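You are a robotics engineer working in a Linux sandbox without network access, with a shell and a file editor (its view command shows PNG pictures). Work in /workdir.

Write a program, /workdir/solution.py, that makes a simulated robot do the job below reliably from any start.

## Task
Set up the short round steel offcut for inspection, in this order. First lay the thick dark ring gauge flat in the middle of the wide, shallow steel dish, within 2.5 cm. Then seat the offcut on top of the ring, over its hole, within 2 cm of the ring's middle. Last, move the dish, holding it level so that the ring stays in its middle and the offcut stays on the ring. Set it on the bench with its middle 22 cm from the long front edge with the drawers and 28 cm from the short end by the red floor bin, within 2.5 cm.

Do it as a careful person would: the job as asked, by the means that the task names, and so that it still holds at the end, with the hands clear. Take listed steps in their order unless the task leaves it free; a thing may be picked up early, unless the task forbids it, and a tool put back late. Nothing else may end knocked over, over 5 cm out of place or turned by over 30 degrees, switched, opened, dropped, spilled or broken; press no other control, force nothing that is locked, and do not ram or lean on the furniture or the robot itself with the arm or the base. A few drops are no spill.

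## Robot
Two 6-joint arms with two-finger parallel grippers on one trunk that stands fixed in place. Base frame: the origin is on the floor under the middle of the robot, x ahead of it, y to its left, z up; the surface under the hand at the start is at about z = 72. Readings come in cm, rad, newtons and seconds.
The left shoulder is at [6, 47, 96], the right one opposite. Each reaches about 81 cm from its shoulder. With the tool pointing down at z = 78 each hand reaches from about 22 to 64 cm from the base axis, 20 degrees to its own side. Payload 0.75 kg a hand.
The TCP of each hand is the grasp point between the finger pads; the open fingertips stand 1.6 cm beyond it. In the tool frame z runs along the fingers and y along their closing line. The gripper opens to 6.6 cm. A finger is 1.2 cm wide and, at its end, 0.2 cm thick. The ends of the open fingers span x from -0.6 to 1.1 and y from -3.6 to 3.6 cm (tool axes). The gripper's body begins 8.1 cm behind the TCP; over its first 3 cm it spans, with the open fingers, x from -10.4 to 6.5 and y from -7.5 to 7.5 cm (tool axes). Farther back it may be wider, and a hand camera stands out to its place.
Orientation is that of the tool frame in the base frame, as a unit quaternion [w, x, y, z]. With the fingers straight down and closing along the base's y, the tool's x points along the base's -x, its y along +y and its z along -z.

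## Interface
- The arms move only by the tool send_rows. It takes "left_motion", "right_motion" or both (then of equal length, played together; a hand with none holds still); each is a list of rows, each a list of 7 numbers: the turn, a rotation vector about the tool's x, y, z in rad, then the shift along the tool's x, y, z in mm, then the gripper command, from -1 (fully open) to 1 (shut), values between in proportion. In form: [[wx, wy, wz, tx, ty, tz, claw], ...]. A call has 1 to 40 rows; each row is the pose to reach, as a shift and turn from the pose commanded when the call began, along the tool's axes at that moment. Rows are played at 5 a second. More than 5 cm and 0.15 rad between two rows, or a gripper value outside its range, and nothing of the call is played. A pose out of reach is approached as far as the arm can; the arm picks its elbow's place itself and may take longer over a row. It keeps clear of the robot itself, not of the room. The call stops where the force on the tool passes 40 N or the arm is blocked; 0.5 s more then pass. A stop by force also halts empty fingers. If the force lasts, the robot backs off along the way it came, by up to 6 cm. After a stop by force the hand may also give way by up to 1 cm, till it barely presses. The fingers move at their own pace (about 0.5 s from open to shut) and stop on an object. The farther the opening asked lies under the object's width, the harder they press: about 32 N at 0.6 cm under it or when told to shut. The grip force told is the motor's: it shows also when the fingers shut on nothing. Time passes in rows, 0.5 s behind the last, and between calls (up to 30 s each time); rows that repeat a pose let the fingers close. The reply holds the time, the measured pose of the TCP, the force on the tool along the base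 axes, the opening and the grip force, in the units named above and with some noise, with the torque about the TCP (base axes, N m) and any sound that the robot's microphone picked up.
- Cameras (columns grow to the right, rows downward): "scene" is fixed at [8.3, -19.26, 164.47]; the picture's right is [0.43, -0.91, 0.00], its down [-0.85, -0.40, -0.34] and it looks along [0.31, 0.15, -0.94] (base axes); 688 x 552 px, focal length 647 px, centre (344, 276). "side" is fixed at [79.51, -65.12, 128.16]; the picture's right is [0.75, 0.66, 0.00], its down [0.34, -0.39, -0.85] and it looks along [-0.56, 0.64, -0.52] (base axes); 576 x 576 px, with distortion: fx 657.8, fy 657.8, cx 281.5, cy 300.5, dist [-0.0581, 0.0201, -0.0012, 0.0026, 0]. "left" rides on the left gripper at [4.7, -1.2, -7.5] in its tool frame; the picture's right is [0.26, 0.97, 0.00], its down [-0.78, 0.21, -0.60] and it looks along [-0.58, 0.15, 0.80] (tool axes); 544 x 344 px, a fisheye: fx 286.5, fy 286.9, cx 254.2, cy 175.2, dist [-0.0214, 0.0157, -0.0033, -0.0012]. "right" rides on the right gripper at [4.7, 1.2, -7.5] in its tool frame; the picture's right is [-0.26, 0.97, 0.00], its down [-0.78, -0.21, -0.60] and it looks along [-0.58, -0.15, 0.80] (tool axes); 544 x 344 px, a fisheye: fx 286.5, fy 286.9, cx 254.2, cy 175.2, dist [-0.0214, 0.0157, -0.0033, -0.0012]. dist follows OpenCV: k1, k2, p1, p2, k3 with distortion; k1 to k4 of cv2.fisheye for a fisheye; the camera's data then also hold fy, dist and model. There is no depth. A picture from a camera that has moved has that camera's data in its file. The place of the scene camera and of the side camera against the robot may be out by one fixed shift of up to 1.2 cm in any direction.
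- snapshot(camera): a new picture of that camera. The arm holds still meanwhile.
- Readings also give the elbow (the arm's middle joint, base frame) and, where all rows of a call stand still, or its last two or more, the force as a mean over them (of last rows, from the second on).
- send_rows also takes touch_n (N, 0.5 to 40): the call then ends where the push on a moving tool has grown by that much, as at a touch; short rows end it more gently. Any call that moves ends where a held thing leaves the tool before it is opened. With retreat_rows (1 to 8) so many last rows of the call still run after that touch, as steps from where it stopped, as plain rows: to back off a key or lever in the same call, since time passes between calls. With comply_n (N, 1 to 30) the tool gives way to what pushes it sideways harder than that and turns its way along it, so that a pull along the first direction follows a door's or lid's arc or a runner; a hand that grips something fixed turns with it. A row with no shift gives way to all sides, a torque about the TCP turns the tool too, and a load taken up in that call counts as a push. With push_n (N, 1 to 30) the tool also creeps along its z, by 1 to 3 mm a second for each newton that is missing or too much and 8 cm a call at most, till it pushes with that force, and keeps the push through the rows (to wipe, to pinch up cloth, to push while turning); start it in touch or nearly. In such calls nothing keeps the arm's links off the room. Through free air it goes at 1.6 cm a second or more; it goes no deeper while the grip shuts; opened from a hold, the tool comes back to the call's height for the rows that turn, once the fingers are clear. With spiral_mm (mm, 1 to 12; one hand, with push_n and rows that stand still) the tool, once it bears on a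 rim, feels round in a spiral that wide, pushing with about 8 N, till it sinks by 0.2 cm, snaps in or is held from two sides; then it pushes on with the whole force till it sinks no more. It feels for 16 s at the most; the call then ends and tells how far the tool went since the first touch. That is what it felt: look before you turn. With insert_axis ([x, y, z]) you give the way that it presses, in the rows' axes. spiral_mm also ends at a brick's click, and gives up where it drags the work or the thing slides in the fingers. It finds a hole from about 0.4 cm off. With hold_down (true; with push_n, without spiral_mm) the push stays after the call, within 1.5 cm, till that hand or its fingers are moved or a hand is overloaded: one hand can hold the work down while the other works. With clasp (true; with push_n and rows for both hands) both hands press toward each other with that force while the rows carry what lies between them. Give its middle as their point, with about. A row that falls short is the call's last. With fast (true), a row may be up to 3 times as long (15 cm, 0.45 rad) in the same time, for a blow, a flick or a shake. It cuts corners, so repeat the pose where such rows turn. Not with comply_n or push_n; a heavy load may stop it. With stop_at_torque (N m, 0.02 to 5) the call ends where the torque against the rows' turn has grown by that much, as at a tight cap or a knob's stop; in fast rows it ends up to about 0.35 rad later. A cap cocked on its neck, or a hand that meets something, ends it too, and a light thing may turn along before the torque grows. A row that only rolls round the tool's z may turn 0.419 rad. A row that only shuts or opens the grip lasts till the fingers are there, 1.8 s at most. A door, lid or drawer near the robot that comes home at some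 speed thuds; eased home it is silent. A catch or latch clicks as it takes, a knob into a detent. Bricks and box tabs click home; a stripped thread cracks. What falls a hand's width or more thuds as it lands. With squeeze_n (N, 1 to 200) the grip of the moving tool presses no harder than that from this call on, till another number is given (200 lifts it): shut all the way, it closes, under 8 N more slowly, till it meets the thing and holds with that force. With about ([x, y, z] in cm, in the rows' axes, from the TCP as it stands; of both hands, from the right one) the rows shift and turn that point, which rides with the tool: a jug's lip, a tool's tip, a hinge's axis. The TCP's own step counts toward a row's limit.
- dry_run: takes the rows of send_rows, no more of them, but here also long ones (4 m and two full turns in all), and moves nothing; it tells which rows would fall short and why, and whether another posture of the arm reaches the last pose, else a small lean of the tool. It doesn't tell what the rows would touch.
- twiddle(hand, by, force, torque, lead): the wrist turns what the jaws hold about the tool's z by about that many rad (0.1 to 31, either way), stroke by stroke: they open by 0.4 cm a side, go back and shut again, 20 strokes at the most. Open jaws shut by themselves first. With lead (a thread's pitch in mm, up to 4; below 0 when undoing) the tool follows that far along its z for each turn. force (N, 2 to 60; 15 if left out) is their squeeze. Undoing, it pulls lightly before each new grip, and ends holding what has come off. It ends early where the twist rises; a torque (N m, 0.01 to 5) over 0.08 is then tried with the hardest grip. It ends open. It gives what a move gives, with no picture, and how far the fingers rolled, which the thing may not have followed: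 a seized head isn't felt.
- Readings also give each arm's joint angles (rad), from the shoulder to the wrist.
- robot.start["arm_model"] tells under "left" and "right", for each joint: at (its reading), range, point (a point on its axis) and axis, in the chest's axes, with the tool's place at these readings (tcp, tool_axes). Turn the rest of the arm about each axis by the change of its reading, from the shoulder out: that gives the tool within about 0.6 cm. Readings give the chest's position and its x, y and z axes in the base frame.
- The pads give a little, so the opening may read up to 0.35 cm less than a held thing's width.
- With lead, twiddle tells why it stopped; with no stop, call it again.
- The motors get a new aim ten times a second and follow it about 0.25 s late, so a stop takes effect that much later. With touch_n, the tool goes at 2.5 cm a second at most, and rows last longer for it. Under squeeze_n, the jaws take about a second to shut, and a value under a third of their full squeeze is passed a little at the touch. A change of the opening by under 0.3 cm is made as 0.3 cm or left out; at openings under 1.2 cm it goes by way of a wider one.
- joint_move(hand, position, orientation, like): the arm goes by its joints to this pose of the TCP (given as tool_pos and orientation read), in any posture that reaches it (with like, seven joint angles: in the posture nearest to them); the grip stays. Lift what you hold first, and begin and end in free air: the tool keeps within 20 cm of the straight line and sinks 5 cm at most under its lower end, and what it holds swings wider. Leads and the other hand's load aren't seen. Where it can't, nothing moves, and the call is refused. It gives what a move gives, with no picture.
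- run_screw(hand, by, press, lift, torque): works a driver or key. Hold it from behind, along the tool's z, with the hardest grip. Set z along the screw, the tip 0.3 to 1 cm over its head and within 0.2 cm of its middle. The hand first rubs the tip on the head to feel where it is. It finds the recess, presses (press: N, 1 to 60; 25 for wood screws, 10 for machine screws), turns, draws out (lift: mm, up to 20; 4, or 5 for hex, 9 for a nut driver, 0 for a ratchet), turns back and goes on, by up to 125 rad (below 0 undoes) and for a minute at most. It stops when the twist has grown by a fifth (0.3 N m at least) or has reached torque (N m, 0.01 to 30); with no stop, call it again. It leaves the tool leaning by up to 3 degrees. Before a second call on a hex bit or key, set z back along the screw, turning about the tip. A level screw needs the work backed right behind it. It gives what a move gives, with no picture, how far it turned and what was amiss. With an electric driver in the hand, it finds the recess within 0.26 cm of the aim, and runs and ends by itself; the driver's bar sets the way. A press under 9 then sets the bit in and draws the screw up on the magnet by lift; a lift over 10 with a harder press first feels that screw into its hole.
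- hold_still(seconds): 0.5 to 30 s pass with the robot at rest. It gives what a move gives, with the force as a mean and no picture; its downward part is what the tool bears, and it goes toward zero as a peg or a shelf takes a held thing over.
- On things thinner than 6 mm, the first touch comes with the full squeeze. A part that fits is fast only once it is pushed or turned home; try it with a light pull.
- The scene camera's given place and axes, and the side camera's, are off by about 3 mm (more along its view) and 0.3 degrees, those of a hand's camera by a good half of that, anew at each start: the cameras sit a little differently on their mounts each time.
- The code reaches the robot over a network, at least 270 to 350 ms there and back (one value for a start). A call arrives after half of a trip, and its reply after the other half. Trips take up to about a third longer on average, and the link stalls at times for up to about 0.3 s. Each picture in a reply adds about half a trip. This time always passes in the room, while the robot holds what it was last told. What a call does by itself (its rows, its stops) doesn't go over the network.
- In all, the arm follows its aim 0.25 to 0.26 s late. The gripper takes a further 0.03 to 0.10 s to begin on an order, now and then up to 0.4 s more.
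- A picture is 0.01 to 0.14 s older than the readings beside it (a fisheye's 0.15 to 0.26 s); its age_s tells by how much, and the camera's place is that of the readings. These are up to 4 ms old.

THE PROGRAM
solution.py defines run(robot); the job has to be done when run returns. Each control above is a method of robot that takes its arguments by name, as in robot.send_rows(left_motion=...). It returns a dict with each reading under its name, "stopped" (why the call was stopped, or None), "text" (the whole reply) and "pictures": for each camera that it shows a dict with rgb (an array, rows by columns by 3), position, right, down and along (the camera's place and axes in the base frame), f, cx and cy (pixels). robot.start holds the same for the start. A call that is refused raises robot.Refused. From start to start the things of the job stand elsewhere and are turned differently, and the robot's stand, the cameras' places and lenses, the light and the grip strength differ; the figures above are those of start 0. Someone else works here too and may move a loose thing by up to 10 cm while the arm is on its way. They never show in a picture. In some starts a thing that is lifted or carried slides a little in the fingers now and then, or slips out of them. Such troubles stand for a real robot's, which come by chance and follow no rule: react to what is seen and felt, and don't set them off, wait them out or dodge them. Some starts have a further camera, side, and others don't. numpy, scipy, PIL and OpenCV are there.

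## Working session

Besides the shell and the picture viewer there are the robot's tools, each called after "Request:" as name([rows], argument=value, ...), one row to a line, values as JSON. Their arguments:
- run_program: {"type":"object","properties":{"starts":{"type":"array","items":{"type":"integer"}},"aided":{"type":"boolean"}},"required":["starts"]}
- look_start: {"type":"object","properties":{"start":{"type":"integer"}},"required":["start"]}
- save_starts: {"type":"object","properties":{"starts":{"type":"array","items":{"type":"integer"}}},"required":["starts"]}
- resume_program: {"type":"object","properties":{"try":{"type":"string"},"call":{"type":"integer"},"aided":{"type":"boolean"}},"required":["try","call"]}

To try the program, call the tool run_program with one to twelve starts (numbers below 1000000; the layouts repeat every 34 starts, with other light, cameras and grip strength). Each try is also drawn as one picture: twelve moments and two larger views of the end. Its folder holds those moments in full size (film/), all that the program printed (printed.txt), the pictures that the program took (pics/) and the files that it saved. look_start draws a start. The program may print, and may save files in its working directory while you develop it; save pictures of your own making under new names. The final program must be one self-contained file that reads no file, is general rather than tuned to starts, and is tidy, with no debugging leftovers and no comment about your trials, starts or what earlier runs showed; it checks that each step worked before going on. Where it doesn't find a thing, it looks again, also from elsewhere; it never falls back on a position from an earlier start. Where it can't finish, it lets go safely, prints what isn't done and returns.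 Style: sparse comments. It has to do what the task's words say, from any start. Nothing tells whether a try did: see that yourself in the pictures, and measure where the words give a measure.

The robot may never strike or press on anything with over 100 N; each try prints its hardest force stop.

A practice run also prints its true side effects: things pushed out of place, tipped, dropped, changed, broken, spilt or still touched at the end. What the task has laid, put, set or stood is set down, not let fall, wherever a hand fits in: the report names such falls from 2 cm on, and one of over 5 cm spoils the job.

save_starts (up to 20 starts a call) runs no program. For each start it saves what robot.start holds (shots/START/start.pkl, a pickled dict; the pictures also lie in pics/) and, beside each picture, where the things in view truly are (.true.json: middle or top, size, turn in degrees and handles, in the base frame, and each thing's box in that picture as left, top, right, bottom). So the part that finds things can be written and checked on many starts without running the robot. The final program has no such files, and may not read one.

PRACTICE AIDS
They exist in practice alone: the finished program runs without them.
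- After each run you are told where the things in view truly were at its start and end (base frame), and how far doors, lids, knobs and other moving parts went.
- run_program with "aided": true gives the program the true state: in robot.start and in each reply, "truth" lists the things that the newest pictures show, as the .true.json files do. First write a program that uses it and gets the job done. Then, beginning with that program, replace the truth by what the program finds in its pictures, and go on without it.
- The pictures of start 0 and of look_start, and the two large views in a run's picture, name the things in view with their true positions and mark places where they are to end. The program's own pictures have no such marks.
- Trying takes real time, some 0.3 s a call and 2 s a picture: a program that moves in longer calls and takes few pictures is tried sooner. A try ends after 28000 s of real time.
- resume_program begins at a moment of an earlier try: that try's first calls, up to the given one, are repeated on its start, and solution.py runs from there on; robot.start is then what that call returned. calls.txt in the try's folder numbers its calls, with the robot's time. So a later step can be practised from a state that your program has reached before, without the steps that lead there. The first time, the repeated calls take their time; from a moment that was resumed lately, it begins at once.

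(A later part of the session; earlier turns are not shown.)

Request:
run_program(starts=[41,46,56,59,38], aided=true)

```text
start 41: the program ran to its end; ended at 298 s after 152 calls; force stops 0; side effects: none; picture: runs/036_start41/film.png
truly, at the start (base frame, cm): thread ring gauge middle [37.7, -13.9, 73.2], turned -179.0 degrees; steel parts dish middle [29.8, -31.5, 74.1], turned 163.0 degrees; steel offcut middle [30.2, -16.8, 72.7], turned -12.0 degrees; bolt middle [49.0, -9.8, 72.9], turned 180.0 degrees; bronze drive nut middle [65.0, -2.0, 74.0], turned -160.0 degrees; outfeed switch middle [61.6, -34.0, 79.7], turned to 0.0 degrees (shut 0.0, open 60.0); green start button middle [61.6, -41.0, 79.1], slid to -0.0 (shut 0.0, open 0.4); infeed switch middle [61.6, -27.0, 79.7], turned to 0.0 degrees (shut 0.0, open 60.0); bronze drive nut middle [66.0, 7.0, 74.0], turned -140.0 degrees; bronze drive nut middle [66.0, -10.0, 74.0], turned 180.0 degrees; black stop button middle [61.6, -47.5, 79.1], slid to -0.0 (shut 0.0, open 0.4); blue reset button middle [61.6, -54.0, 79.1], slid to -0.0 (shut 0.0, open 0.4)
truly, at the end (base frame, cm): thread ring gauge middle [30.4, -30.8, 74.6], turned -179.0 degrees; steel parts dish middle [29.8, -31.5, 74.1], turned 163.0 degrees; steel offcut middle [30.3, -31.6, 76.5], turned -40.0 degrees; black stop button middle [61.6, -47.5, 79.1], slid to -0.0 (shut 0.0, open 0.4); green start button middle [61.6, -41.0, 79.1], slid to -0.0 (shut 0.0, open 0.4); outfeed switch middle [61.6, -34.0, 79.7], turned to 0.0 degrees (shut 0.0, open 60.0); grey jog pusher button middle [71.5, -47.5, 79.1], slid to -0.0 (shut 0.0, open 0.4); gauge jaw middle [73.0, -76.0, 76.1], slid to 0.0 (shut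 0.0, open 10.0); white jog dies button middle [71.5, -41.0, 79.1], slid to -0.0 (shut 0.0, open 0.4)
truly, parts that move: outfeed switch turns from 0 (shut) to 60 (open) degrees: 0 at the start, 0 to 0 on the way, 0 at the end; green start button slides from 0 (shut) to 4 (open) mm: -0 at the start, -0 to -0 on the way, -0 at the end; infeed switch turns from 0 (shut) to 60 (open) degrees: 0 at the start, 0 to 0 on the way, 0 at the end; black stop button slides from 0 (shut) to 4 (open) mm: -0 at the start, -0 to -0 on the way, -0 at the end; blue reset button slides from 0 (shut) to 4 (open) mm: -0 at the start, -0 to -0 on the way, -0 at the end; red emergency stop slides from 0 (shut) to 6 (open) mm: 0 at the start, 0 to 0 on the way, 0 at the end; yellow zero button slides from 0 (shut) to 4 (open) mm: -0 at the start, -0 to -0 on the way, -0 at the end; grey jog pusher button slides from 0 (shut) to 4 (open) mm: -0 at the start, -0 to -0 on the way, -0 at the end
mis-seat 208
Not done: move the dish to its place.
RESULT ring 0.9 offcut 0.8 tilt 0 goal 43.9 most dish tilt 0

start 46: the program ran to its end; ended at 290 s after 151 calls; force stops 0; side effects: none; picture: runs/036_start46/film.png
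truly, at the start (base frame, cm): thread ring gauge middle [35.2, -30.2, 73.2], turned -90.0 degrees; steel parts dish middle [42.8, -44.7, 74.1], turned -61.0 degrees; steel offcut middle [40.2, -24.7, 72.7], turned 23.0 degrees; steel bench top top [49.0, -65.0, 72.0], turned -180.0 degrees; bolt middle [49.0, -22.2, 72.9], turned 180.0 degrees; outfeed switch middle [61.6, -39.0, 79.7], turned to 0.0 degrees (shut 0.0, open 60.0); infeed switch middle [61.6, -32.0, 79.7], turned to 0.0 degrees (shut 0.0, open 60.0); green start button middle [61.6, -46.0, 79.1], slid to -0.0 (shut 0.0, open 0.4); black stop button middle [61.6, -52.5, 79.1], slid to -0.0 (shut 0.0, open 0.4); bronze drive nut middle [65.0, -7.0, 74.0], turned -160.0 degrees; blue reset button middle [61.6, -59.0, 79.1], slid to -0.0 (shut 0.0, open 0.4); bronze drive nut middle [66.0, 2.0, 74.0], turned -140.0 degrees; bronze drive nut middle [66.0, -15.0, 74.0], turned 180.0 degrees
truly, at the end (base frame, cm): thread ring gauge middle [43.2, -44.7, 74.6], turned -119.0 degrees; steel parts dish middle [42.8, -44.7, 74.1], turned -61.0 degrees; steel offcut middle [42.6, -45.2, 76.5], turned -83.0 degrees; steel bench top top [49.0, -65.0, 72.0], turned -180.0 degrees; blue reset button middle [61.6, -59.0, 79.1], slid to -0.0 (shut 0.0, open 0.4); red emergency stop middle [63.0, -66.3, 80.9], slid to 0.0 (shut 0.0, open 0.6); black stop button middle [61.6, -52.5, 79.1], slid to -0.0 (shut 0.0, open 0.4); green start button middle [61.6, -46.0, 79.1], slid to -0.0 (shut 0.0, open 0.4); outfeed switch middle [61.6, -39.0, 79.7], turned to 0.0 degrees (shut 0.0, open 60.0); yellow zero button middle [71.5, -59.0, 79.1], slid to -0.0 (shut 0.0, open 0.4); infeed switch middle [61.6, -32.0,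 79.7], turned to 0.0 degrees (shut 0.0, open 60.0)
truly, parts that move: outfeed switch turns from 0 (shut) to 60 (open) degrees: 0 at the start, 0 to 0 on the way, 0 at the end; infeed switch turns from 0 (shut) to 60 (open) degrees: 0 at the start, 0 to 0 on the way, 0 at the end; green start button slides from 0 (shut) to 4 (open) mm: -0 at the start, -0 to -0 on the way, -0 at the end; black stop button slides from 0 (shut) to 4 (open) mm: -0 at the start, -0 to -0 on the way, -0 at the end; blue reset button slides from 0 (shut) to 4 (open) mm: -0 at the start, -0 to -0 on the way, -0 at the end; red emergency stop slides from 0 (shut) to 6 (open) mm: 0 at the start, 0 to 0 on the way, 0 at the end; yellow zero button slides from 0 (shut) to 4 (open) mm: -0 at the start, -0 to -0 on the way, -0 at the end; grey jog pusher button slides from 0 (shut) to 4 (open) mm: -0 at the start, -0 to -0 on the way, -0 at the end
mis-seat 226
Not done: move the dish to its place.
RESULT ring 0.4 offcut 0.8 tilt 0 goal 52.1 most dish tilt 0

start 56: the program ran to its end; ended at 298 s after 146 calls; force stops 0; side effects: none; picture: runs/036_start56/film.png
truly, at the start (base frame, cm): thread ring gauge middle [55.1, -18.8, 73.2], turned 109.0 degrees; steel parts dish middle [44.6, -33.8, 74.1], turned -104.0 degrees; steel offcut middle [45.8, -18.8, 72.7], turned 133.0 degrees; bolt middle [59.0, -8.2, 72.9], turned 180.0 degrees; infeed switch middle [71.6, -27.0, 79.7], turned to 0.0 degrees (shut 0.0, open 60.0); left bench drawer middle [42.5, -10.0, 60.3], slid to 0.0 (shut 0.0, open 38.0); outfeed switch middle [71.6, -34.0, 79.7], turned to 0.0 degrees (shut 0.0, open 60.0); green start button middle [71.6, -41.0, 79.1], slid to -0.0 (shut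 0.0, open 0.4); black stop button middle [71.6, -47.5, 79.1], slid to -0.0 (shut 0.0, open 0.4)
truly, at the end (base frame, cm): thread ring gauge middle [45.2, -33.9, 74.6], turned 90.0 degrees; steel parts dish middle [44.6, -33.8, 74.1], turned -104.0 degrees; steel offcut middle [44.8, -34.9, 76.5], turned -173.0 degrees; blue reset button middle [71.6, -54.0, 79.1], slid to -0.0 (shut 0.0, open 0.4); black stop button middle [71.6, -47.5, 79.1], slid to -0.0 (shut 0.0, open 0.4); green start button middle [71.6, -41.0, 79.1], slid to -0.0 (shut 0.0, open 0.4)
truly, parts that move: infeed switch turns from 0 (shut) to 60 (open) degrees: 0 at the start, 0 to 0 on the way, 0 at the end; left bench drawer slides from 0 (shut) to 380 (open) mm: 0 at the start, 0 to 0 on the way, 0 at the end; outfeed switch turns from 0 (shut) to 60 (open) degrees: 0 at the start, 0 to 0 on the way, 0 at the end; green start button slides from 0 (shut) to 4 (open) mm: -0 at the start, -0 to -0 on the way, -0 at the end; black stop button slides from 0 (shut) to 4 (open) mm: -0 at the start, -0 to -0 on the way, -0 at the end; red emergency stop slides from 0 (shut) to 6 (open) mm: 0 at the start, 0 to 0 on the way, 0 at the end; blue reset button slides from 0 (shut) to 4 (open) mm: -0 at the start, -0 to -0 on the way, -0 at the end; coolant pump switch turns from 0 (shut) to 60 (open) degrees: 60 at the start, 60 to 60 on the way, 60 at the end
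mis-seat 174
Not done: move the dish to its place.
RESULT ring 0.6 offcut 1.1 tilt 0 goal 45.8 most dish tilt 0

start 59: the program ran to its end; ended at 632 s after 170 calls; force stops 0; side effects: none; picture: runs/036_start59/film.png
truly, at the start (base frame, cm): thread ring gauge middle [41.8, -13.0, 73.2], turned -109.0 degrees; steel parts dish middle [29.8, -41.9, 74.1], turned 141.0 degrees; steel offcut middle [31.2, -10.5, 72.7], turned 153.0 degrees; steel bench top top [54.0, -55.0, 72.0], turned -180.0 degrees; bolt middle [54.0, -11.7, 72.9], turned 180.0 degrees; green start button middle [66.6, -36.0, 79.1], slid to -0.0 (shut 0.0, open 0.4); outfeed switch middle [66.6, -29.0, 79.7], turned to 0.0 degrees (shut 0.0, open 60.0); black stop button middle [66.6, -42.5, 79.1], slid to -0.0 (shut 0.0, open 0.4); left bench drawer middle [37.5, -5.0, 60.3], slid to 0.0 (shut 0.0, open 38.0)
truly, at the end (base frame, cm): thread ring gauge middle [29.6, -41.8, 74.6], turned -131.0 degrees; steel parts dish middle [29.8, -41.9, 74.1], turned 141.0 degrees; steel offcut middle [28.5, -46.4, 74.1], turned -137.0 degrees; steel bench top top [54.0, -55.0, 72.0], turned -180.0 degrees; red emergency stop middle [68.0, -56.3, 80.9], slid to 0.0 (shut 0.0, open 0.6); blue reset button middle [66.6, -49.0, 79.1], slid to -0.0 (shut 0.0, open 0.4); black stop button middle [66.6, -42.5, 79.1], slid to -0.0 (shut 0.0, open 0.4); green start button middle [66.6, -36.0, 79.1], slid to -0.0 (shut 0.0, open 0.4)
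truly, parts that move: green start button slides from 0 (shut) to 4 (open) mm: -0 at the start, -0 to -0 on the way, -0 at the end; outfeed switch turns from 0 (shut) to 60 (open) degrees: 0 at the start, 0 to 0 on the way, 0 at the end; black stop button slides from 0 (shut) to 4 (open) mm: -0 at the start, -0 to -0 on the way, -0 at the end; left bench drawer slides from 0 (shut) to 380 (open) mm: 0 at the start, 0 to 0 on the way, 0 at the end; red emergency stop slides from 0 (shut) to 6 (open) mm: 0 at the start, 0 to 0 on the way, 0 at the end; blue reset button slides from 0 (shut) to 4 (open) mm: -0 at the start, -0 to -0 on the way, -0 at the end; infeed switch turns from 0 (shut) to 60 (open) degrees: 0 at the start, 0 to 0 on the way, 0 at the end; coolant pump switch turns from 0 (shut) to 60 (open) degrees: 60 at the start, 60 to 60 on the way, 60 at the end
mis-seat 267
Setback: the offcut can't be found.
Setback: the offcut can't be found.
Setback: the offcut can't be found.
Not done: seat the offcut on the ring; move the dish to its place.
RESULT ring 0.2 offcut 4.7 tilt 180 goal 60.0 most dish tilt 0

start 38: the program ran to its end; ended at 340 s after 158 calls; force stops 0; side effects: none; picture: runs/036_start38/film.png
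truly, at the start (base frame, cm): thread ring gauge middle [49.7, -23.5, 73.2], turned 85.0 degrees; steel parts dish middle [42.2, -43.1, 74.1], turned -11.0 degrees; steel offcut middle [37.1, -9.1, 72.7], turned -179.0 degrees; green start button middle [71.6, -41.0, 79.1], slid to -0.0 (shut 0.0, open 0.4); black stop button middle [71.6, -47.5, 79.1], slid to -0.0 (shut 0.0, open 0.4); outfeed switch middle [71.6, -34.0, 79.7], turned to 0.0 degrees (shut 0.0, open 60.0); blue reset button middle [71.6, -54.0, 79.1], slid to -0.0 (shut 0.0, open 0.4); infeed switch middle [71.6, -27.0, 79.7], turned to 0.0 degrees (shut 0.0, open 60.0); bolt middle [59.0, -15.8, 72.9], turned 180.0 degrees; red emergency stop middle [73.0, -61.3, 80.9], slid to 0.0 (shut 0.0, open 0.6); white jog dies button middle [81.5, -41.0, 79.1], slid to -0.0 (shut 0.0, open 0.4); grey jog pusher button middle [81.5, -47.5, 79.1], slid to -0.0 (shut 0.0, open 0.4); work lamp switch middle [81.5, -34.0, 79.7], turned to 60.0 degrees (shut 0.0, open 60.0); yellow zero button middle [81.5, -54.0, 79.1], slid to -0.0 (shut 0.0, open 0.4); coolant pump switch middle [81.5, -27.0, 79.7], turned to 60.0 degrees (shut 0.0, open 60.0)
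truly, at the end (base frame, cm): thread ring gauge middle [42.6, -43.3, 74.6], turned 72.0 degrees; steel parts dish middle [42.2, -43.1, 74.1], turned -11.0 degrees; steel offcut middle [42.1, -44.0, 76.5], turned -131.0 degrees
truly, parts that move: green start button slides from 0 (shut) to 4 (open) mm: -0 at the start, -0 to -0 on the way, -0 at the end; black stop button slides from 0 (shut) to 4 (open) mm: -0 at the start, -0 to -0 on the way, -0 at the end; outfeed switch turns from 0 (shut) to 60 (open) degrees: 0 at the start, 0 to 0 on the way, 0 at the end; blue reset button slides from 0 (shut) to 4 (open) mm: -0 at the start, -0 to -0 on the way, -0 at the end; infeed switch turns from 0 (shut) to 60 (open) degrees: 0 at the start, 0 to 0 on the way, 0 at the end; red emergency stop slides from 0 (shut) to 6 (open) mm: 0 at the start, 0 to 0 on the way, 0 at the end; white jog dies button slides from 0 (shut) to 4 (open) mm: -0 at the start, -0 to -0 on the way, -0 at the end; grey jog pusher button slides from 0 (shut) to 4 (open) mm: -0 at the start, -0 to -0 on the way, -0 at the end
mis-seat 71
Setback: the offcut is not where it was.
Not done: move the dish to its place.
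RESULT ring 0.4 offcut 0.9 tilt 0 goal 55.2 most dish tilt 0
```

```bash
cd /workdir/dev; awk '/mis-seat/{f=1} f' ../runs/036_start59/dbg.txt | grep -v 'reg \|news\|  go ' | awk '/^  \[/{n=0} {n++} n<=5' | cut -c1-150 | head -32; cat crop.py; cat off.py
```

```text
mis-seat 267
  down [-0.24 -0.16 -0.09]
  [59 right] {'offcut': ([29.2, -44.9, 76.5], 1)}
  [62 right] {'offcut': ([28.5, -46.4, 74.1], 180)}
  [65 scene] 
    find dish [ 41.  -17.5  72. ] -> [ 29.84 -40.4 ] 0.79
    find ring [ 41.  -17.5  72. ] -> [ 29.56 -40.31] 0.60 [40.37 30.18] 0.36
    find ring [ 29.8 -40.4  73.4] -> [ 29.64 -40.37] 0.76 [ 31.19 -40.16] 0.42
    find offcut [ 41.  -17.5  72. ] -> [22.83 23.02] 0.35 [ 17.69 -58.01] 0.29
  [67 right] 
    find offcut [ 29.2 -43.5  72. ] -> [ 28.8  -45.18] 0.87 [ 23.99 -36.48] 0.23
    find offcut [ 29.8 -40.4  73.4] -> [ 28.59 -45.03] 0.44 [ 28.54 -36.77] 0.25
    find offcut [ 29.6 -40.4  75.9] -> [ 31.86 -42.82] 0.16 [ 28.11 -40.23] 0.04
    find offcut [ 29.2 -43.5  72. ] -> [ 29.71 -32.76] 0.44 [ 28.83 -45.59] 0.42
  [69 right] 
    find offcut [ 29.8 -40.4  72. ] -> [ 28.77 -45.28] 0.78 [ 36.42 -35.36] 0.25
    find offcut [ 29.8 -40.4  73.4] -> [ 28.6  -44.98] 0.38 [ 28.35 -36.88] 0.18
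    find offcut [ 29.6 -40.4  75.9] -> [ 27.15 -42.81] 0.07 [ 29.74 -39.14] 0.04
    find offcut [ 29.8 -40.4  72. ] -> [ 28.68 -33.15] 0.41 [ 28.68 -31.65] 0.40
  [71 right] 
    find offcut [ 34. -18.  72.] -> [24.89 -5.43] 0.08 [22.03 -5.01] 0.07
    find offcut [ 29.8 -40.4  73.4] -> [ 34.02 -35.89] 0.18 [ 34.78 -40.13] 0.08
    find offcut [ 29.6 -40.4  75.9] ->
    find offcut [ 34. -18.  72.] -> [27.13 -7.79] 0.20 [ 30.09 -27.17] 0.15
  [73 right] 
    find offcut [ 52. -18.  72.] -> [65.09 -9.85] 0.19 [64.98 -5.12] 0.16
    find offcut [ 29.8 -40.4  73.4] ->
    find offcut [ 29.6 -40.4  75.9] ->
    find offcut [ 52. -18.  72.] -> [ 55.89 -11.27] 0.23 [ 62.22 -14.35] 0.18
  [75 right] 
    find offcut [ 34. -34.  72.] -> [ 28.55 -45.64] 0.46 [ 38.68 -42.4 ] 0.13
    find offcut [ 29.8 -40.4  73.4] -> [ 28.58 -44.99] 0.41 [ 27.29 -43.26] 0.12
"""crop.py out half run:call[:key] ... -> top views around a thing"""
import sys,off,numpy as np,cv2,main as M
from PIL import Image
out,half=sys.argv[1],float(sys.argv[2]); ims=[]; cache={}
for a in sys.argv[3:]:
    p=a.split(':'); run,call=p[0],int(p[1]); key=p[2] if len(p)>2 else 'gauge'
    if run not in cache: cache[run]=off.views(run)
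    last=None
    for n,cam,v,T,info in cache[run]:
        if key in T: last=np.array(T[key]['centre'])
        if n==call: break
    c=last; px=v.project(c); d=np.linalg.norm(c-v.place); h=half*v.lens['f']/d
    g=np.linspace(-h,h,300); im=cv2.remap(v.rgb,(px[0]+g[None]+0*g[:,None]).astype('f4'),(px[1]+g[:,None]+0*g[None]).astype('f4'),cv2.INTER_CUBIC).clip(0,255).astype('u1')
    cv2.putText(im,a,(2,12),0,0.45,(255,255,0),1); ims.append(im)
while len(ims)%4 and len(ims)>4: ims.append(0*ims[0])
Image.fromarray(np.vstack([np.hstack(ims[i:i+4]) for i in range(0,len(ims),4)])).save(out)
import pickle,sys,numpy as np,cv2,importlib.util
sys.path.insert(0,'/workdir/dev')
import main as M
from util import save,grid
def log(run):
    import glob
    d=sorted(glob.glob(f'/workdir/runs/{run}*'),key=len)[0]
    return pickle.load(open(d+'/log.pkl','rb'))
def views(run):
    """yields (call no, camera, corrected masked View, truth dict, look info)"""
    L=log(run); n=0; out=[]
    for k,(name,kw,o) in enumerate(L):
        if name in('start','look','follow'): continue
        n+=1
        if name!='snapshot': continue
        v=M.View(o['pictures'][kw['camera']]); info=None
        T={t['name'].split()[-1]:t for t in o.get('truth',[])}
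        if kw['camera']!='scene' and k+1<len(L) and L[k+1][0]=='look':
            info=L[k+1][1]
            for s in (1,-1):
                v=v.without(info['place']+((M.FINGER+(0,info['opening']/2,0))*(1,s,1))@info['axes'].T)
            v=v.moved(info['error'],info['place'])
        out.append((n,kw['camera'],v,T,info))
    return out
def top(v,lo,hi,z=72,step=0.12):
    lo=np.array(lo,float);shape=tuple(((np.array(hi)-lo)/step).astype(int))
    im,seen=v.flat(v.rgb,lo,shape,step,z)
    im=im*(0.45+0.55*seen[...,None])
    return im.astype(np.uint8)[::-1,::-1].copy()
```

```bash
cd /workdir/dev && wc -l main.py && sed -n 1,420p main.py
```

```text
1199 main.py
"""Stacks the ring gauge and the offcut in the steel dish, then carries the dish to its place.

Lengths are in cm and angles in rad. The scene camera's picture of the bench top serves as a map;
each hand picture is matched to it, which tells where that hand truly is.
"""
import copy
from contextlib import suppress
from dataclasses import dataclass, replace
from functools import partial
from itertools import takewhile
from typing import Callable

import cv2
import numpy as np
from scipy.ndimage import median_filter
from scipy.optimize import least_squares
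from scipy.spatial import cKDTree
from scipy.spatial.transform import Rotation

FROM_FRONT, FROM_END = 22.0, 28.0
BENCH_Z = 72.0
BENCH_LOW, BENCH_HIGH = np.array([14.0, -75.0]), np.array([68.0, 40.0])
DISH_R, DISH_H, FLOOR_R, FLOOR_H = 7.38, 4.1, 6.3, 1.45
WALL_R, WALL_SLOPE, MOST_DROOP = 6.68, np.radians(18), np.radians(12)
RING_R, RING_H, HOLE_R = 2.53, 2.4, 1.1
CUT_R, CUT_H, LYING_R = 0.98, 1.4, 1.08

FULL_OPENING, WRIST_BACK, WRIST_REACH, ARM_LENGTH = 6.6, 20.0, 58.0, 60.6
PLATFORM_X, PLATFORM_TOP = 18.0, 83.5
DEAD_BAND = np.radians([0.35, 1.7, 0.0, 0.85, 0.55, 0.55, 0.35])
SKEW_SPREAD = np.repeat([0.015, 0.045, 0.005, 0.2, 0.9], (4, 3, 3, 3, 3))
FINGER = np.array([(s * x, y, z) for s in (1, -1) for x, y, z in
                   ((0.6, 0, 1.6), (0.6, 0.3, 1.6), (1.3, 0, -2), (1.9, 0, -5), (2.0, 3, -3.5), (2.2, 4.3, -6.5))])
BODY = np.array([(x, s * y, z) for s in (1, -1) for z in (-7.5, -11) for x, y in
                 ((6.5, 2.5), (2, 7.5), (-2, 7.5), (-10.4, 2.5))])
DOWN = np.diag([-1.0, 1.0, -1.0])
UP, TCP = np.array([0.0, 0.0, 1.0]), np.zeros(3)

TRAVEL_Z = 87.0
LOW_LIFT, HIGH_LIFT = 3.0, 4.9
LANDING_LIFT, TIPPED_LIFT, DISH_LIFT, DISH_HOP = 0.6, 0.6, 1.4, 1.1
SEAT_OFFSET = 0.8  # keeps the offcut from tipping into the hole's chamfer
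HEADING_STEP, EASY_LEAN = np.radians([15, 22])
ROUNDS, SEARCHES, RETRIES = 32, 3, 12


class Setback(Exception):
    """A step did not work; the bench has to be looked at anew."""


class Missing(Setback):
    """A thing was not found anywhere on the bench."""


def turn(vector):
    return Rotation.from_rotvec(vector).as_matrix()


def turn_of(matrix):
    return Rotation.from_matrix(matrix).as_rotvec()


def orientation(angles):
    """Tool axes for a heading, a forward lean and a leftward lean of the fingers."""
    heading, lean, side = angles
    return Rotation.from_euler("ZXY", (heading, side, -lean)).as_matrix() @ DOWN


def apart(a, b):
    return float(np.hypot(a[0] - b[0], a[1] - b[1]))


def level(heading):
    return np.array([np.cos(heading), np.sin(heading), 0.0])


def circle(count):
    angles = np.linspace(0, 2 * np.pi, count, endpoint=False)
    return np.stack([np.cos(angles), np.sin(angles)], -1)


def blur(image, sigma):
    return cv2.GaussianBlur(image, (0, 0), sigma)


def sample(image, pixels):
    pixels = pixels.astype(np.float32)
    return cv2.remap(image, pixels[..., 0], pixels[..., 1], cv2.INTER_LINEAR, borderMode=cv2.BORDER_REPLICATE)


# Pictures

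class View:
    """A picture with its camera."""

    def __init__(self, picture):
        self.lens = picture
        self.place = np.array(picture["position"], float)
        self.axes = np.array([picture[k] for k in ("right", "down", "along")], float)
        self.fisheye = picture.get("model") == "fisheye"
        self.rgb = picture["rgb"].astype(np.float32)
        self.grey = np.log(blur(self.rgb.mean(2), 0.6) + 8)
        self.free = np.pad(np.ones(np.array(self.grey.shape) - 4, np.float32), 2)
        self.slope = np.hypot(*np.gradient(blur(self.grey, 1.0)))
        busy = (self.slope > 0.035) | (blur(self.rgb, 1.0).max(2) > 245)
        if self.fisheye:
            busy |= self.grey < np.log(50)
        self.plain = 1 - cv2.dilate(busy.astype(np.float32), np.ones((5, 5)))

    def moved(self, error, pivot):
        other = copy.copy(self)
        other.place = pivot + error[3:] + turn(error[:3]) @ (self.place - pivot)
        other.axes = self.axes @ turn(error[:3]).T
        return other

    def without(self, points):
        """The same view with the convex body around these points masked out."""
        other = copy.copy(self)
        mask = np.zeros_like(self.free)
        cv2.fillConvexPoly(mask, cv2.convexHull(self.project(points).astype(np.int32)), 1)
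        other.free = self.free * (1 - cv2.dilate(mask, np.ones((9, 9))))
        return other

    def bend(self, angle):
        k, t = self.lens["dist"], angle * angle
        return 1 + t * (k[0] + t * (k[1] + t * (k[2] + t * k[3])))

    def project(self, points):
        x, y, z = np.moveaxis((points - self.place) @ self.axes.T, -1, 0)
        if self.fisheye:
            r = np.hypot(x, y) + 1e-9
            angle = np.minimum(np.arctan2(r, z), 1.5)
            scale = angle * self.bend(angle) / r
        else:
            scale = 1 / np.maximum(z, 1e-3)
        c = self.lens
        return np.stack([c["cx"] + c["f"] * x * scale, c["cy"] + c.get("fy", c["f"]) * y * scale], -1)

    def flat(self, image, origin, shape, step, z):
        """The image laid out on the level plane z, rows along x, and where that plane is seen."""
        x, y = np.indices(shape) * step + np.reshape(origin, (2, 1, 1))
        points = np.stack([x, y, np.full_like(x, z)], -1)
        pixels = self.project(points)
        steep = self.place[2] - z > 0.4 * np.linalg.norm(points - self.place, axis=-1)
        return sample(image, pixels), steep & (sample(self.free, pixels) > 0.99)


class BenchMap:
    """The fine specks of the bench top, against which hand pictures are located."""

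    STEP, ORIGIN, SHAPE = 0.15, np.array([0.0, -100.0]), (600, 1120)
    PATCH, WINDOW = 15, 420

    def __init__(self):
        self.specks = np.zeros(self.SHAPE, np.float32)
        self.known = np.zeros(self.SHAPE, bool)

    def texture(self, view, origin, shape):
        layers, seen = view.flat(np.dstack([view.grey, view.plain]), origin, shape, self.STEP, BENCH_Z)
        mask = (seen & (layers[..., 1] > 0.99)).astype(np.float32)

        def smooth(image, width):
            return blur(image * mask, width / self.STEP) / (blur(mask, width / self.STEP) + 1e-4)

        fine = (smooth(layers[..., 0], 0.15) - smooth(layers[..., 0], 0.6)) * mask
        return np.clip(fine / np.sqrt(smooth(fine * fine, 2.0) + 1e-6), -3, 3), mask > 0

    def add(self, view):
        specks, seen = self.texture(view, self.ORIGIN, self.SHAPE)
        new = seen & ~self.known
        self.specks[new] = specks[new]
        self.known |= new

    def match(self, view, search):
        """Places on the bench, and for each how well its patch fits the map at every shift."""
        middle = view.place[:2] + 12 * view.axes[2, :2]
        corner = np.rint((middle - self.ORIGIN) / self.STEP).astype(int) - self.WINDOW // 2
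        specks, seen = self.texture(view, self.ORIGIN + corner * self.STEP, (self.WINDOW,) * 2)
        n, m = self.PATCH, self.PATCH + search
        places, fits = [], []
        for i in range(n, self.WINDOW - n, n):
            for j in range(n, self.WINDOW - n, n):
                u, v = corner + (i, j)
                patch = np.s_[i - n:i + n + 1, j - n:j + n + 1]
                if not (m <= u < self.SHAPE[0] - m and m <= v < self.SHAPE[1] - m) or seen[patch].mean() < 0.6:
                    continue
                if self.known[u - n:u + n + 1, v - n:v + n + 1].mean() > 0.4:
                    around = self.specks[u - m:u + m + 1, v - m:v + m + 1]
                    fits.append(cv2.matchTemplate(around, specks[patch], cv2.TM_CCORR) / specks[patch].size)
                    places.append([*(self.ORIGIN + self.STEP * np.array([u, v])), BENCH_Z])
        return np.array(places), np.array(fits)

    def locate(self, view, pivot, guess, spread):
        """The turn about the pivot and the shift that lay the view onto the map, or None."""
        error = guess.copy()
        wide = spread[0] > 0.03
        for search, slack in ((40, 3.0), (10, 2.0), (5, 1.0), (4, 0.8))[0 if wide else 1:]:
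            now = view.moved(error, pivot)
            places, fits = self.match(now, search)
            if len(places) < 15:
                return None
            rays = places - now.place
            slide = np.zeros((len(places), 2, 6))
            for k, axis in enumerate(np.eye(3)):
                for column, motion in ((k, np.cross(axis, places - pivot - error[3:])), (k + 3, axis[None])):
                    slide[:, :, column] = (motion - rays * motion[:, 2:] / rays[:, 2:])[:, :2] / self.STEP
            shifts = np.array([peak_of(fit, np.unravel_index(fit.argmax(), fit.shape)) for fit in fits]) - search
            weight = np.clip(fits.max((1, 2)), 0.01, 1)
            start = self.consensus(slide, shifts, weight, fits, spread) if search > 10 else np.zeros(6)

            def misfit(step):
                miss = np.linalg.norm(slide @ step - shifts, axis=1) / slack
                return np.r_[np.sqrt(weight * np.arctan(miss ** 2) + 1e-9), 0.5 * (error + step - guess) / spread]

            step = least_squares(misfit, start, x_scale=spread).x
            error += step
        agree = np.linalg.norm(slide @ step - shifts, axis=1) < 1.2
        DEBUG and print('    reg', len(agree), agree.sum(), np.round(np.degrees(error[:3]), 1), np.round(error[3:], 2), 'wide' * int(wide))
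        return error if agree.sum() >= max(14, 0.25 * len(agree)) else None

    @staticmethod
    def consensus(slide, shifts, weight, fits, spread):
        votes = np.array([np.maximum(blur(fit, 1.0), 0) ** 2 for fit in fits])
        count, search = len(fits), fits.shape[1] // 2
        random = np.random.default_rng(0)
        best, most = np.zeros(6), 0
        for _ in range(800):
            three = random.choice(count, 3, replace=False, p=weight ** 4 / np.sum(weight ** 4))
            A = slide[three].reshape(6, 6) * spread
            step = np.linalg.solve(A.T @ A + 2 * np.eye(6), A.T @ shifts[three].ravel())
            cells = np.clip(np.rint(slide @ (step * spread)).astype(int) + search, 0, 2 * search)
            total = votes[np.arange(count), cells[:, 0], cells[:, 1]].sum()
            if total > most and np.abs(step).max() < 3.2:
                best, most = step * spread, total
        return best


def peak_of(score, cell):
    """The place of a peak, to a fraction of a cell."""
    low = np.maximum(np.array(cell) - 2, 0)
    weight = np.maximum(score[low[0]:cell[0] + 3, low[1]:cell[1] + 3] - score[cell] + 0.25 * abs(score[cell]), 1e-12)
    return low + (np.indices(weight.shape) * weight).sum((1, 2)) / weight.sum()


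class Sheet:
    """The edges that a view shows on a level plane."""

    def __init__(self, view, low, high, z, finest=0.04):
        pixel = np.linalg.norm(np.r_[(low + high) / 2, BENCH_Z + 3] - view.place) / view.lens["f"]
        self.origin, self.step = low, float(np.clip(pixel, max(finest, (high - low).max() / 700), 0.12))
        shape = tuple(np.ceil((high - low) / self.step).astype(int) + 1)
        layers, seen = view.flat(np.dstack([view.grey, view.rgb]), low, shape, self.step, z)
        self.grey, rgb = blur(layers[..., 0], 0.8), layers[..., 1:]
        self.tint = (rgb.max(2) - rgb.min(2)) / (rgb.max(2) + 20)
        self.seen = cv2.erode(seen.astype(np.float32), np.ones((5, 5)))
        gx, gy = np.gradient(self.grey)
        size = np.hypot(gx, gy) + 1e-9
        self.ux, self.uy = gx / size, gy / size
        self.edge = self.seen * size ** 2 / (size ** 2 + 0.015 ** 2)

    def band(self, inner, outer):
        n = int(outer / self.step) + 2
        x, y = np.mgrid[-n:n + 1, -n:n + 1] * self.step
        r = np.hypot(x, y)
        weight = np.clip(np.minimum(r - inner, outer - r) / self.step + 0.5, 0, 1)
        return weight / weight.sum(), np.arctan2(y, x)

    @staticmethod
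    def sum(image, kernel):
        return cv2.filter2D(image, cv2.CV_32F, kernel.astype(np.float32), borderType=cv2.BORDER_CONSTANT)

    def mean(self, image, inner, outer):
        kernel = self.band(inner, outer)[0]
        return self.sum(image * self.seen, kernel) / np.maximum(self.sum(self.seen, kernel), 1e-3)

    def circle(self, radius, width, sign=0, least=0.55):
        """How well a circle fits round each cell; sign 1 is bright inside, -1 dark inside, 0 either."""
        kernel, angle = self.band(radius - width / 2, radius + width / 2)
        if sign:
            a, b = -sign * self.ux, -sign * self.uy
        else:
            a, b, angle = self.ux ** 2 - self.uy ** 2, 2 * self.ux * self.uy, 2 * angle
        fit = self.sum(a * self.edge, kernel * np.cos(angle)) + self.sum(b * self.edge, kernel * np.sin(angle))
        return np.maximum(fit, 0) / np.maximum(self.sum(self.seen, kernel), least)

    def peaks(self, score, margin, count):
        m = int(margin / self.step)
        cells = np.argwhere(((score == cv2.dilate(score, np.ones((9, 9)))) & (score > 0.1))[m:-m, m:-m]) + m
        cells = sorted(map(tuple, cells), key=lambda cell: -score[cell])[:count]
        return [(self.origin + self.step * peak_of(score, cell), float(score[cell])) for cell in cells]


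def trace(view, middle, z, radius, sign):
    """Fits a circle to the edge near it; gives its middle and the share of it that fits."""
    out = circle(48)
    pixel = np.linalg.norm(np.r_[middle, z] - view.place) / view.lens["f"]
    radii = radius + np.linspace(-1, 1, 21) * max(0.2, 2 * pixel)

    def along(image, r):
        xy = middle + out[:, None] * r[:, None]
        return sample(image, view.project(np.dstack([xy, np.full(xy.shape[:2], z)])))

    step = along(view.grey, radii - pixel) - along(view.grey, radii + pixel)
    step = step * sign if sign else np.abs(step)
    best, seen = step.argmax(1), along(view.free, radii).min(1) > 0.99
    good = seen & (step.max(1) > 0.045) & (best > 0) & (best < 20)
    basis, offset, weight = np.c_[out, np.ones(48)], radii[best] - radius, 1.0 * good
    for scale in (3, 2, 1, 0.7, 0.7):
        fit = np.linalg.solve(basis.T * weight @ basis + np.diag([0.5, 0.5, 1]), basis.T * weight @ offset)
        weight = good / (1 + ((offset - basis @ fit) / (scale * max(pixel, 0.06))) ** 4)
    DEBUG > 1 and print('     trace', np.round(middle, 2), np.round(fit, 2), round(weight.sum() / max(seen.sum(), 26), 2))
    return middle + fit[:2], weight.sum() / max(seen.sum(), 26)


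def dish_candidates(view, low, high, foot):
    pad = DISH_R + 1.5
    top, floor = (Sheet(view, low - pad, high + pad, foot + z, 0.08) for z in (DISH_H, FLOOR_H))
    least = 0.3 if view.fisheye else 0.5
    fit = np.sqrt(top.circle(DISH_R, 0.45, least=least) * floor.circle(FLOOR_R, 0.35, least=least))
    alone = np.clip(1.15 - top.circle(DISH_R + 0.8, 0.5, least=least), 0, 1)
    shine = top.mean(top.grey, 3.5, 6) - top.mean(top.grey, 7.8, 9)
    return top.peaks(1.3 * fit * alone * np.clip(1.2 + 2 * shine, 0, 1), pad, 1)


def ring_candidates(view, low, high, foot):
    pad, z = RING_R + 0.5, foot + RING_H
    sheet = Sheet(view, low - pad, high + pad, z)
    fit = np.sqrt(sheet.circle(RING_R, 0.2) * sheet.circle(HOLE_R, 0.25, -1))
    plain = np.clip(1.3 - sheet.mean(sheet.edge, 1.6, 2.1), 0, 1)
    grey = np.clip(2.5 - 5 * sheet.mean(sheet.tint, 1.4, 2.3), 0, 1)
    found = [(*trace(view, xy, z, RING_R, 0), score) for xy, score in sheet.peaks(fit * plain * grey, pad, 3)]
    return [(xy, np.sqrt(share * score)) for xy, share, score in found]


def bedded_ring_candidates(view, low, high, foot):
    pad, z = RING_R + 1.5, foot + RING_H
    sheet = Sheet(view, low - pad, high + pad, z)
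    fit = sheet.circle(RING_R, 0.2)
    if not view.fisheye:  # from close by, the dish's wall may look darker than the ring
        fit *= np.clip(0.7 + 2 * (sheet.mean(sheet.grey, 3.2, 4) - sheet.mean(sheet.grey, 1.7, 2.4)), 0, 1)
    found = [(*trace(view, xy, z, RING_R, 0), score) for xy, score in sheet.peaks(fit, pad, 3)]
    return [(xy, np.sqrt(share * score)) for xy, share, score in found]


def offcut_candidates(view, low, high, foot):
    pad, z = 3.0, foot + CUT_H
    sheet = Sheet(view, low - pad, high + pad, z)
    fit = sheet.circle(CUT_R, 2 * sheet.step, 1)
    plain = np.clip((1.7 if view.fisheye else 1.35) - sheet.mean(sheet.edge, 1.9, 3.0), 0, 1)
    grey = np.clip(2.5 - 5 * sheet.mean(sheet.tint, -1, 0.8), 0, 1)
    found = [(*trace(view, xy, z, CUT_R, 1), score) for xy, score in sheet.peaks(fit * plain * grey, pad, 8)]
    return [(xy, share * score) for xy, share, score in found]


def lying_candidates(radius, length, axis, view, low, high, foot):
    """A round thing on its side with its axis at this heading, by its outline and the streaks of light along it."""
    pad, z = radius + 2, foot + radius
    sheet = Sheet(view, low - pad, high + pad, z, 0.08)
    rows, columns = np.indices(sheet.grey.shape, np.float32)
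    way, above = np.exp(1j * axis), view.place[2] - z
    # Complex numbers in the thing's own axes; 'shear' is how far a point seems to shift for each cm of height.
    shear = (complex(*sheet.origin - view.place[:2]) + sheet.step * (rows + 1j * columns)) / way / above
    edges = sheet.edge * ((sheet.ux + 1j * sheet.uy) / way) ** 2
    layers = np.dstack([edges.real, edges.imag, sheet.seen]).astype(np.float32)

    def surface(along, around):
        rise = radius * np.cos(around)
        return (along * length + 1j * radius * np.sin(around) + rise * shear) / (1 - rise / above)

    def fit(marks):
        total, seen = 0, 0
        for point, tangent in marks:
            shift = point * way / sheet.step
            found = sample(layers, np.dstack([columns + shift.imag, rows + shift.real]))
            total -= ((found[..., 0] + 1j * found[..., 1]) * np.conj(tangent) / tangent).real
            seen += found[..., 2]
        return np.maximum(total, 0) / np.maximum(seen, 0.55 * len(marks))

    facing, flank = -np.arctan(shear.imag), np.arccos(radius / above / np.hypot(1, shear.imag))
    sides = fit([(surface(x, facing + side * flank), 1) for x in np.linspace(-0.4, 0.4, 5) for side in (1, -1)])
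    streaks = fit([(surface(x, facing + t), 1) for x in (-0.2, 0, 0.2) for t in (-0.5, -0.25, 0.25, 0.5)])
    rims = [(end, t + np.pi * (end * shear.real < -length / above / 4))
            for end in (0.5, -0.5) for t in np.linspace(-0.9, 0.9, 5)]
    ends = fit([(surface(end, t), surface(end, t + 0.01) - surface(end, t - 0.01)) for end, t in rims])
    grey = np.clip(2.5 - 5 * sheet.mean(sheet.tint, -1, 0.8), 0, 1)
    steep = np.clip(1.25 - 0.5 * np.abs(shear), 0, 1)
    return sheet.peaks((np.cbrt(sides * streaks * ends) * grey * steep).astype(np.float32), pad, 3)


def tilted_ring_candidates(axis, view, low, high, foot):
    """The ring on its edge or leaning, facing this way from the wall of the dish that stands amid the area."""
    dish, way = np.r_[(low + high) / 2, foot], level(axis)
    out, tilts = (-4.75, (35, 45)) if foot > BENCH_Z else (9.8, (50, 60))
    middle = dish + out * way + 2.6 * UP
    found = lying_candidates(RING_R, RING_H, axis, view, low, high, foot)
    for tilt in np.radians(tilts):
        levelled = view.moved(np.r_[tilt * np.cross(way, UP), 0, 0, 0], middle)
        found += ring_candidates(levelled, middle[:2] - 0.8, middle[:2] + 0.8, middle[2] - RING_H / 2)
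    return [(xy, score) for xy, score in found if out * (xy - dish[:2]) @ way[:2] > 0]


def find_clutter(view):
    """Points of the bench at which the view shows sharp edges, not just stains or shadows."""
    step = 0.4
    shape = tuple(((BENCH_HIGH - BENCH_LOW + (8, 0)) / step).astype(int))
    slope, seen = view.flat(cv2.dilate(view.slope, np.ones((5, 5))), BENCH_LOW, shape, step, BENCH_Z + 1)
    busy = cv2.morphologyEx((seen & (slope > 0.065)).astype(np.uint8), cv2.MORPH_OPEN, np.ones((4, 4)))
    return BENCH_LOW + step * np.argwhere(busy)


def find_edge(view, low, high, axis, inward):
    """The innermost long, sharp, straight edge across this axis: a point on it and its inward normal."""
    step, low = 0.15, np.array(low)
    grey, seen = view.flat(view.grey, low, tuple(((high - low) / step).astype(int)), step, BENCH_Z)
    grey = np.moveaxis(blur(grey, 1.0), axis, 0)
    seen = np.moveaxis(cv2.erode(seen.astype(np.float32), np.ones((7, 7))), axis, 0)
    rise = np.gradient(grey, axis=0)
    rise -= median_filter(rise, (17, 1))
    sharp = seen * rise ** 2 / (rise ** 2 + 0.015 ** 2)
    rows, columns = np.indices(sharp.shape)
```

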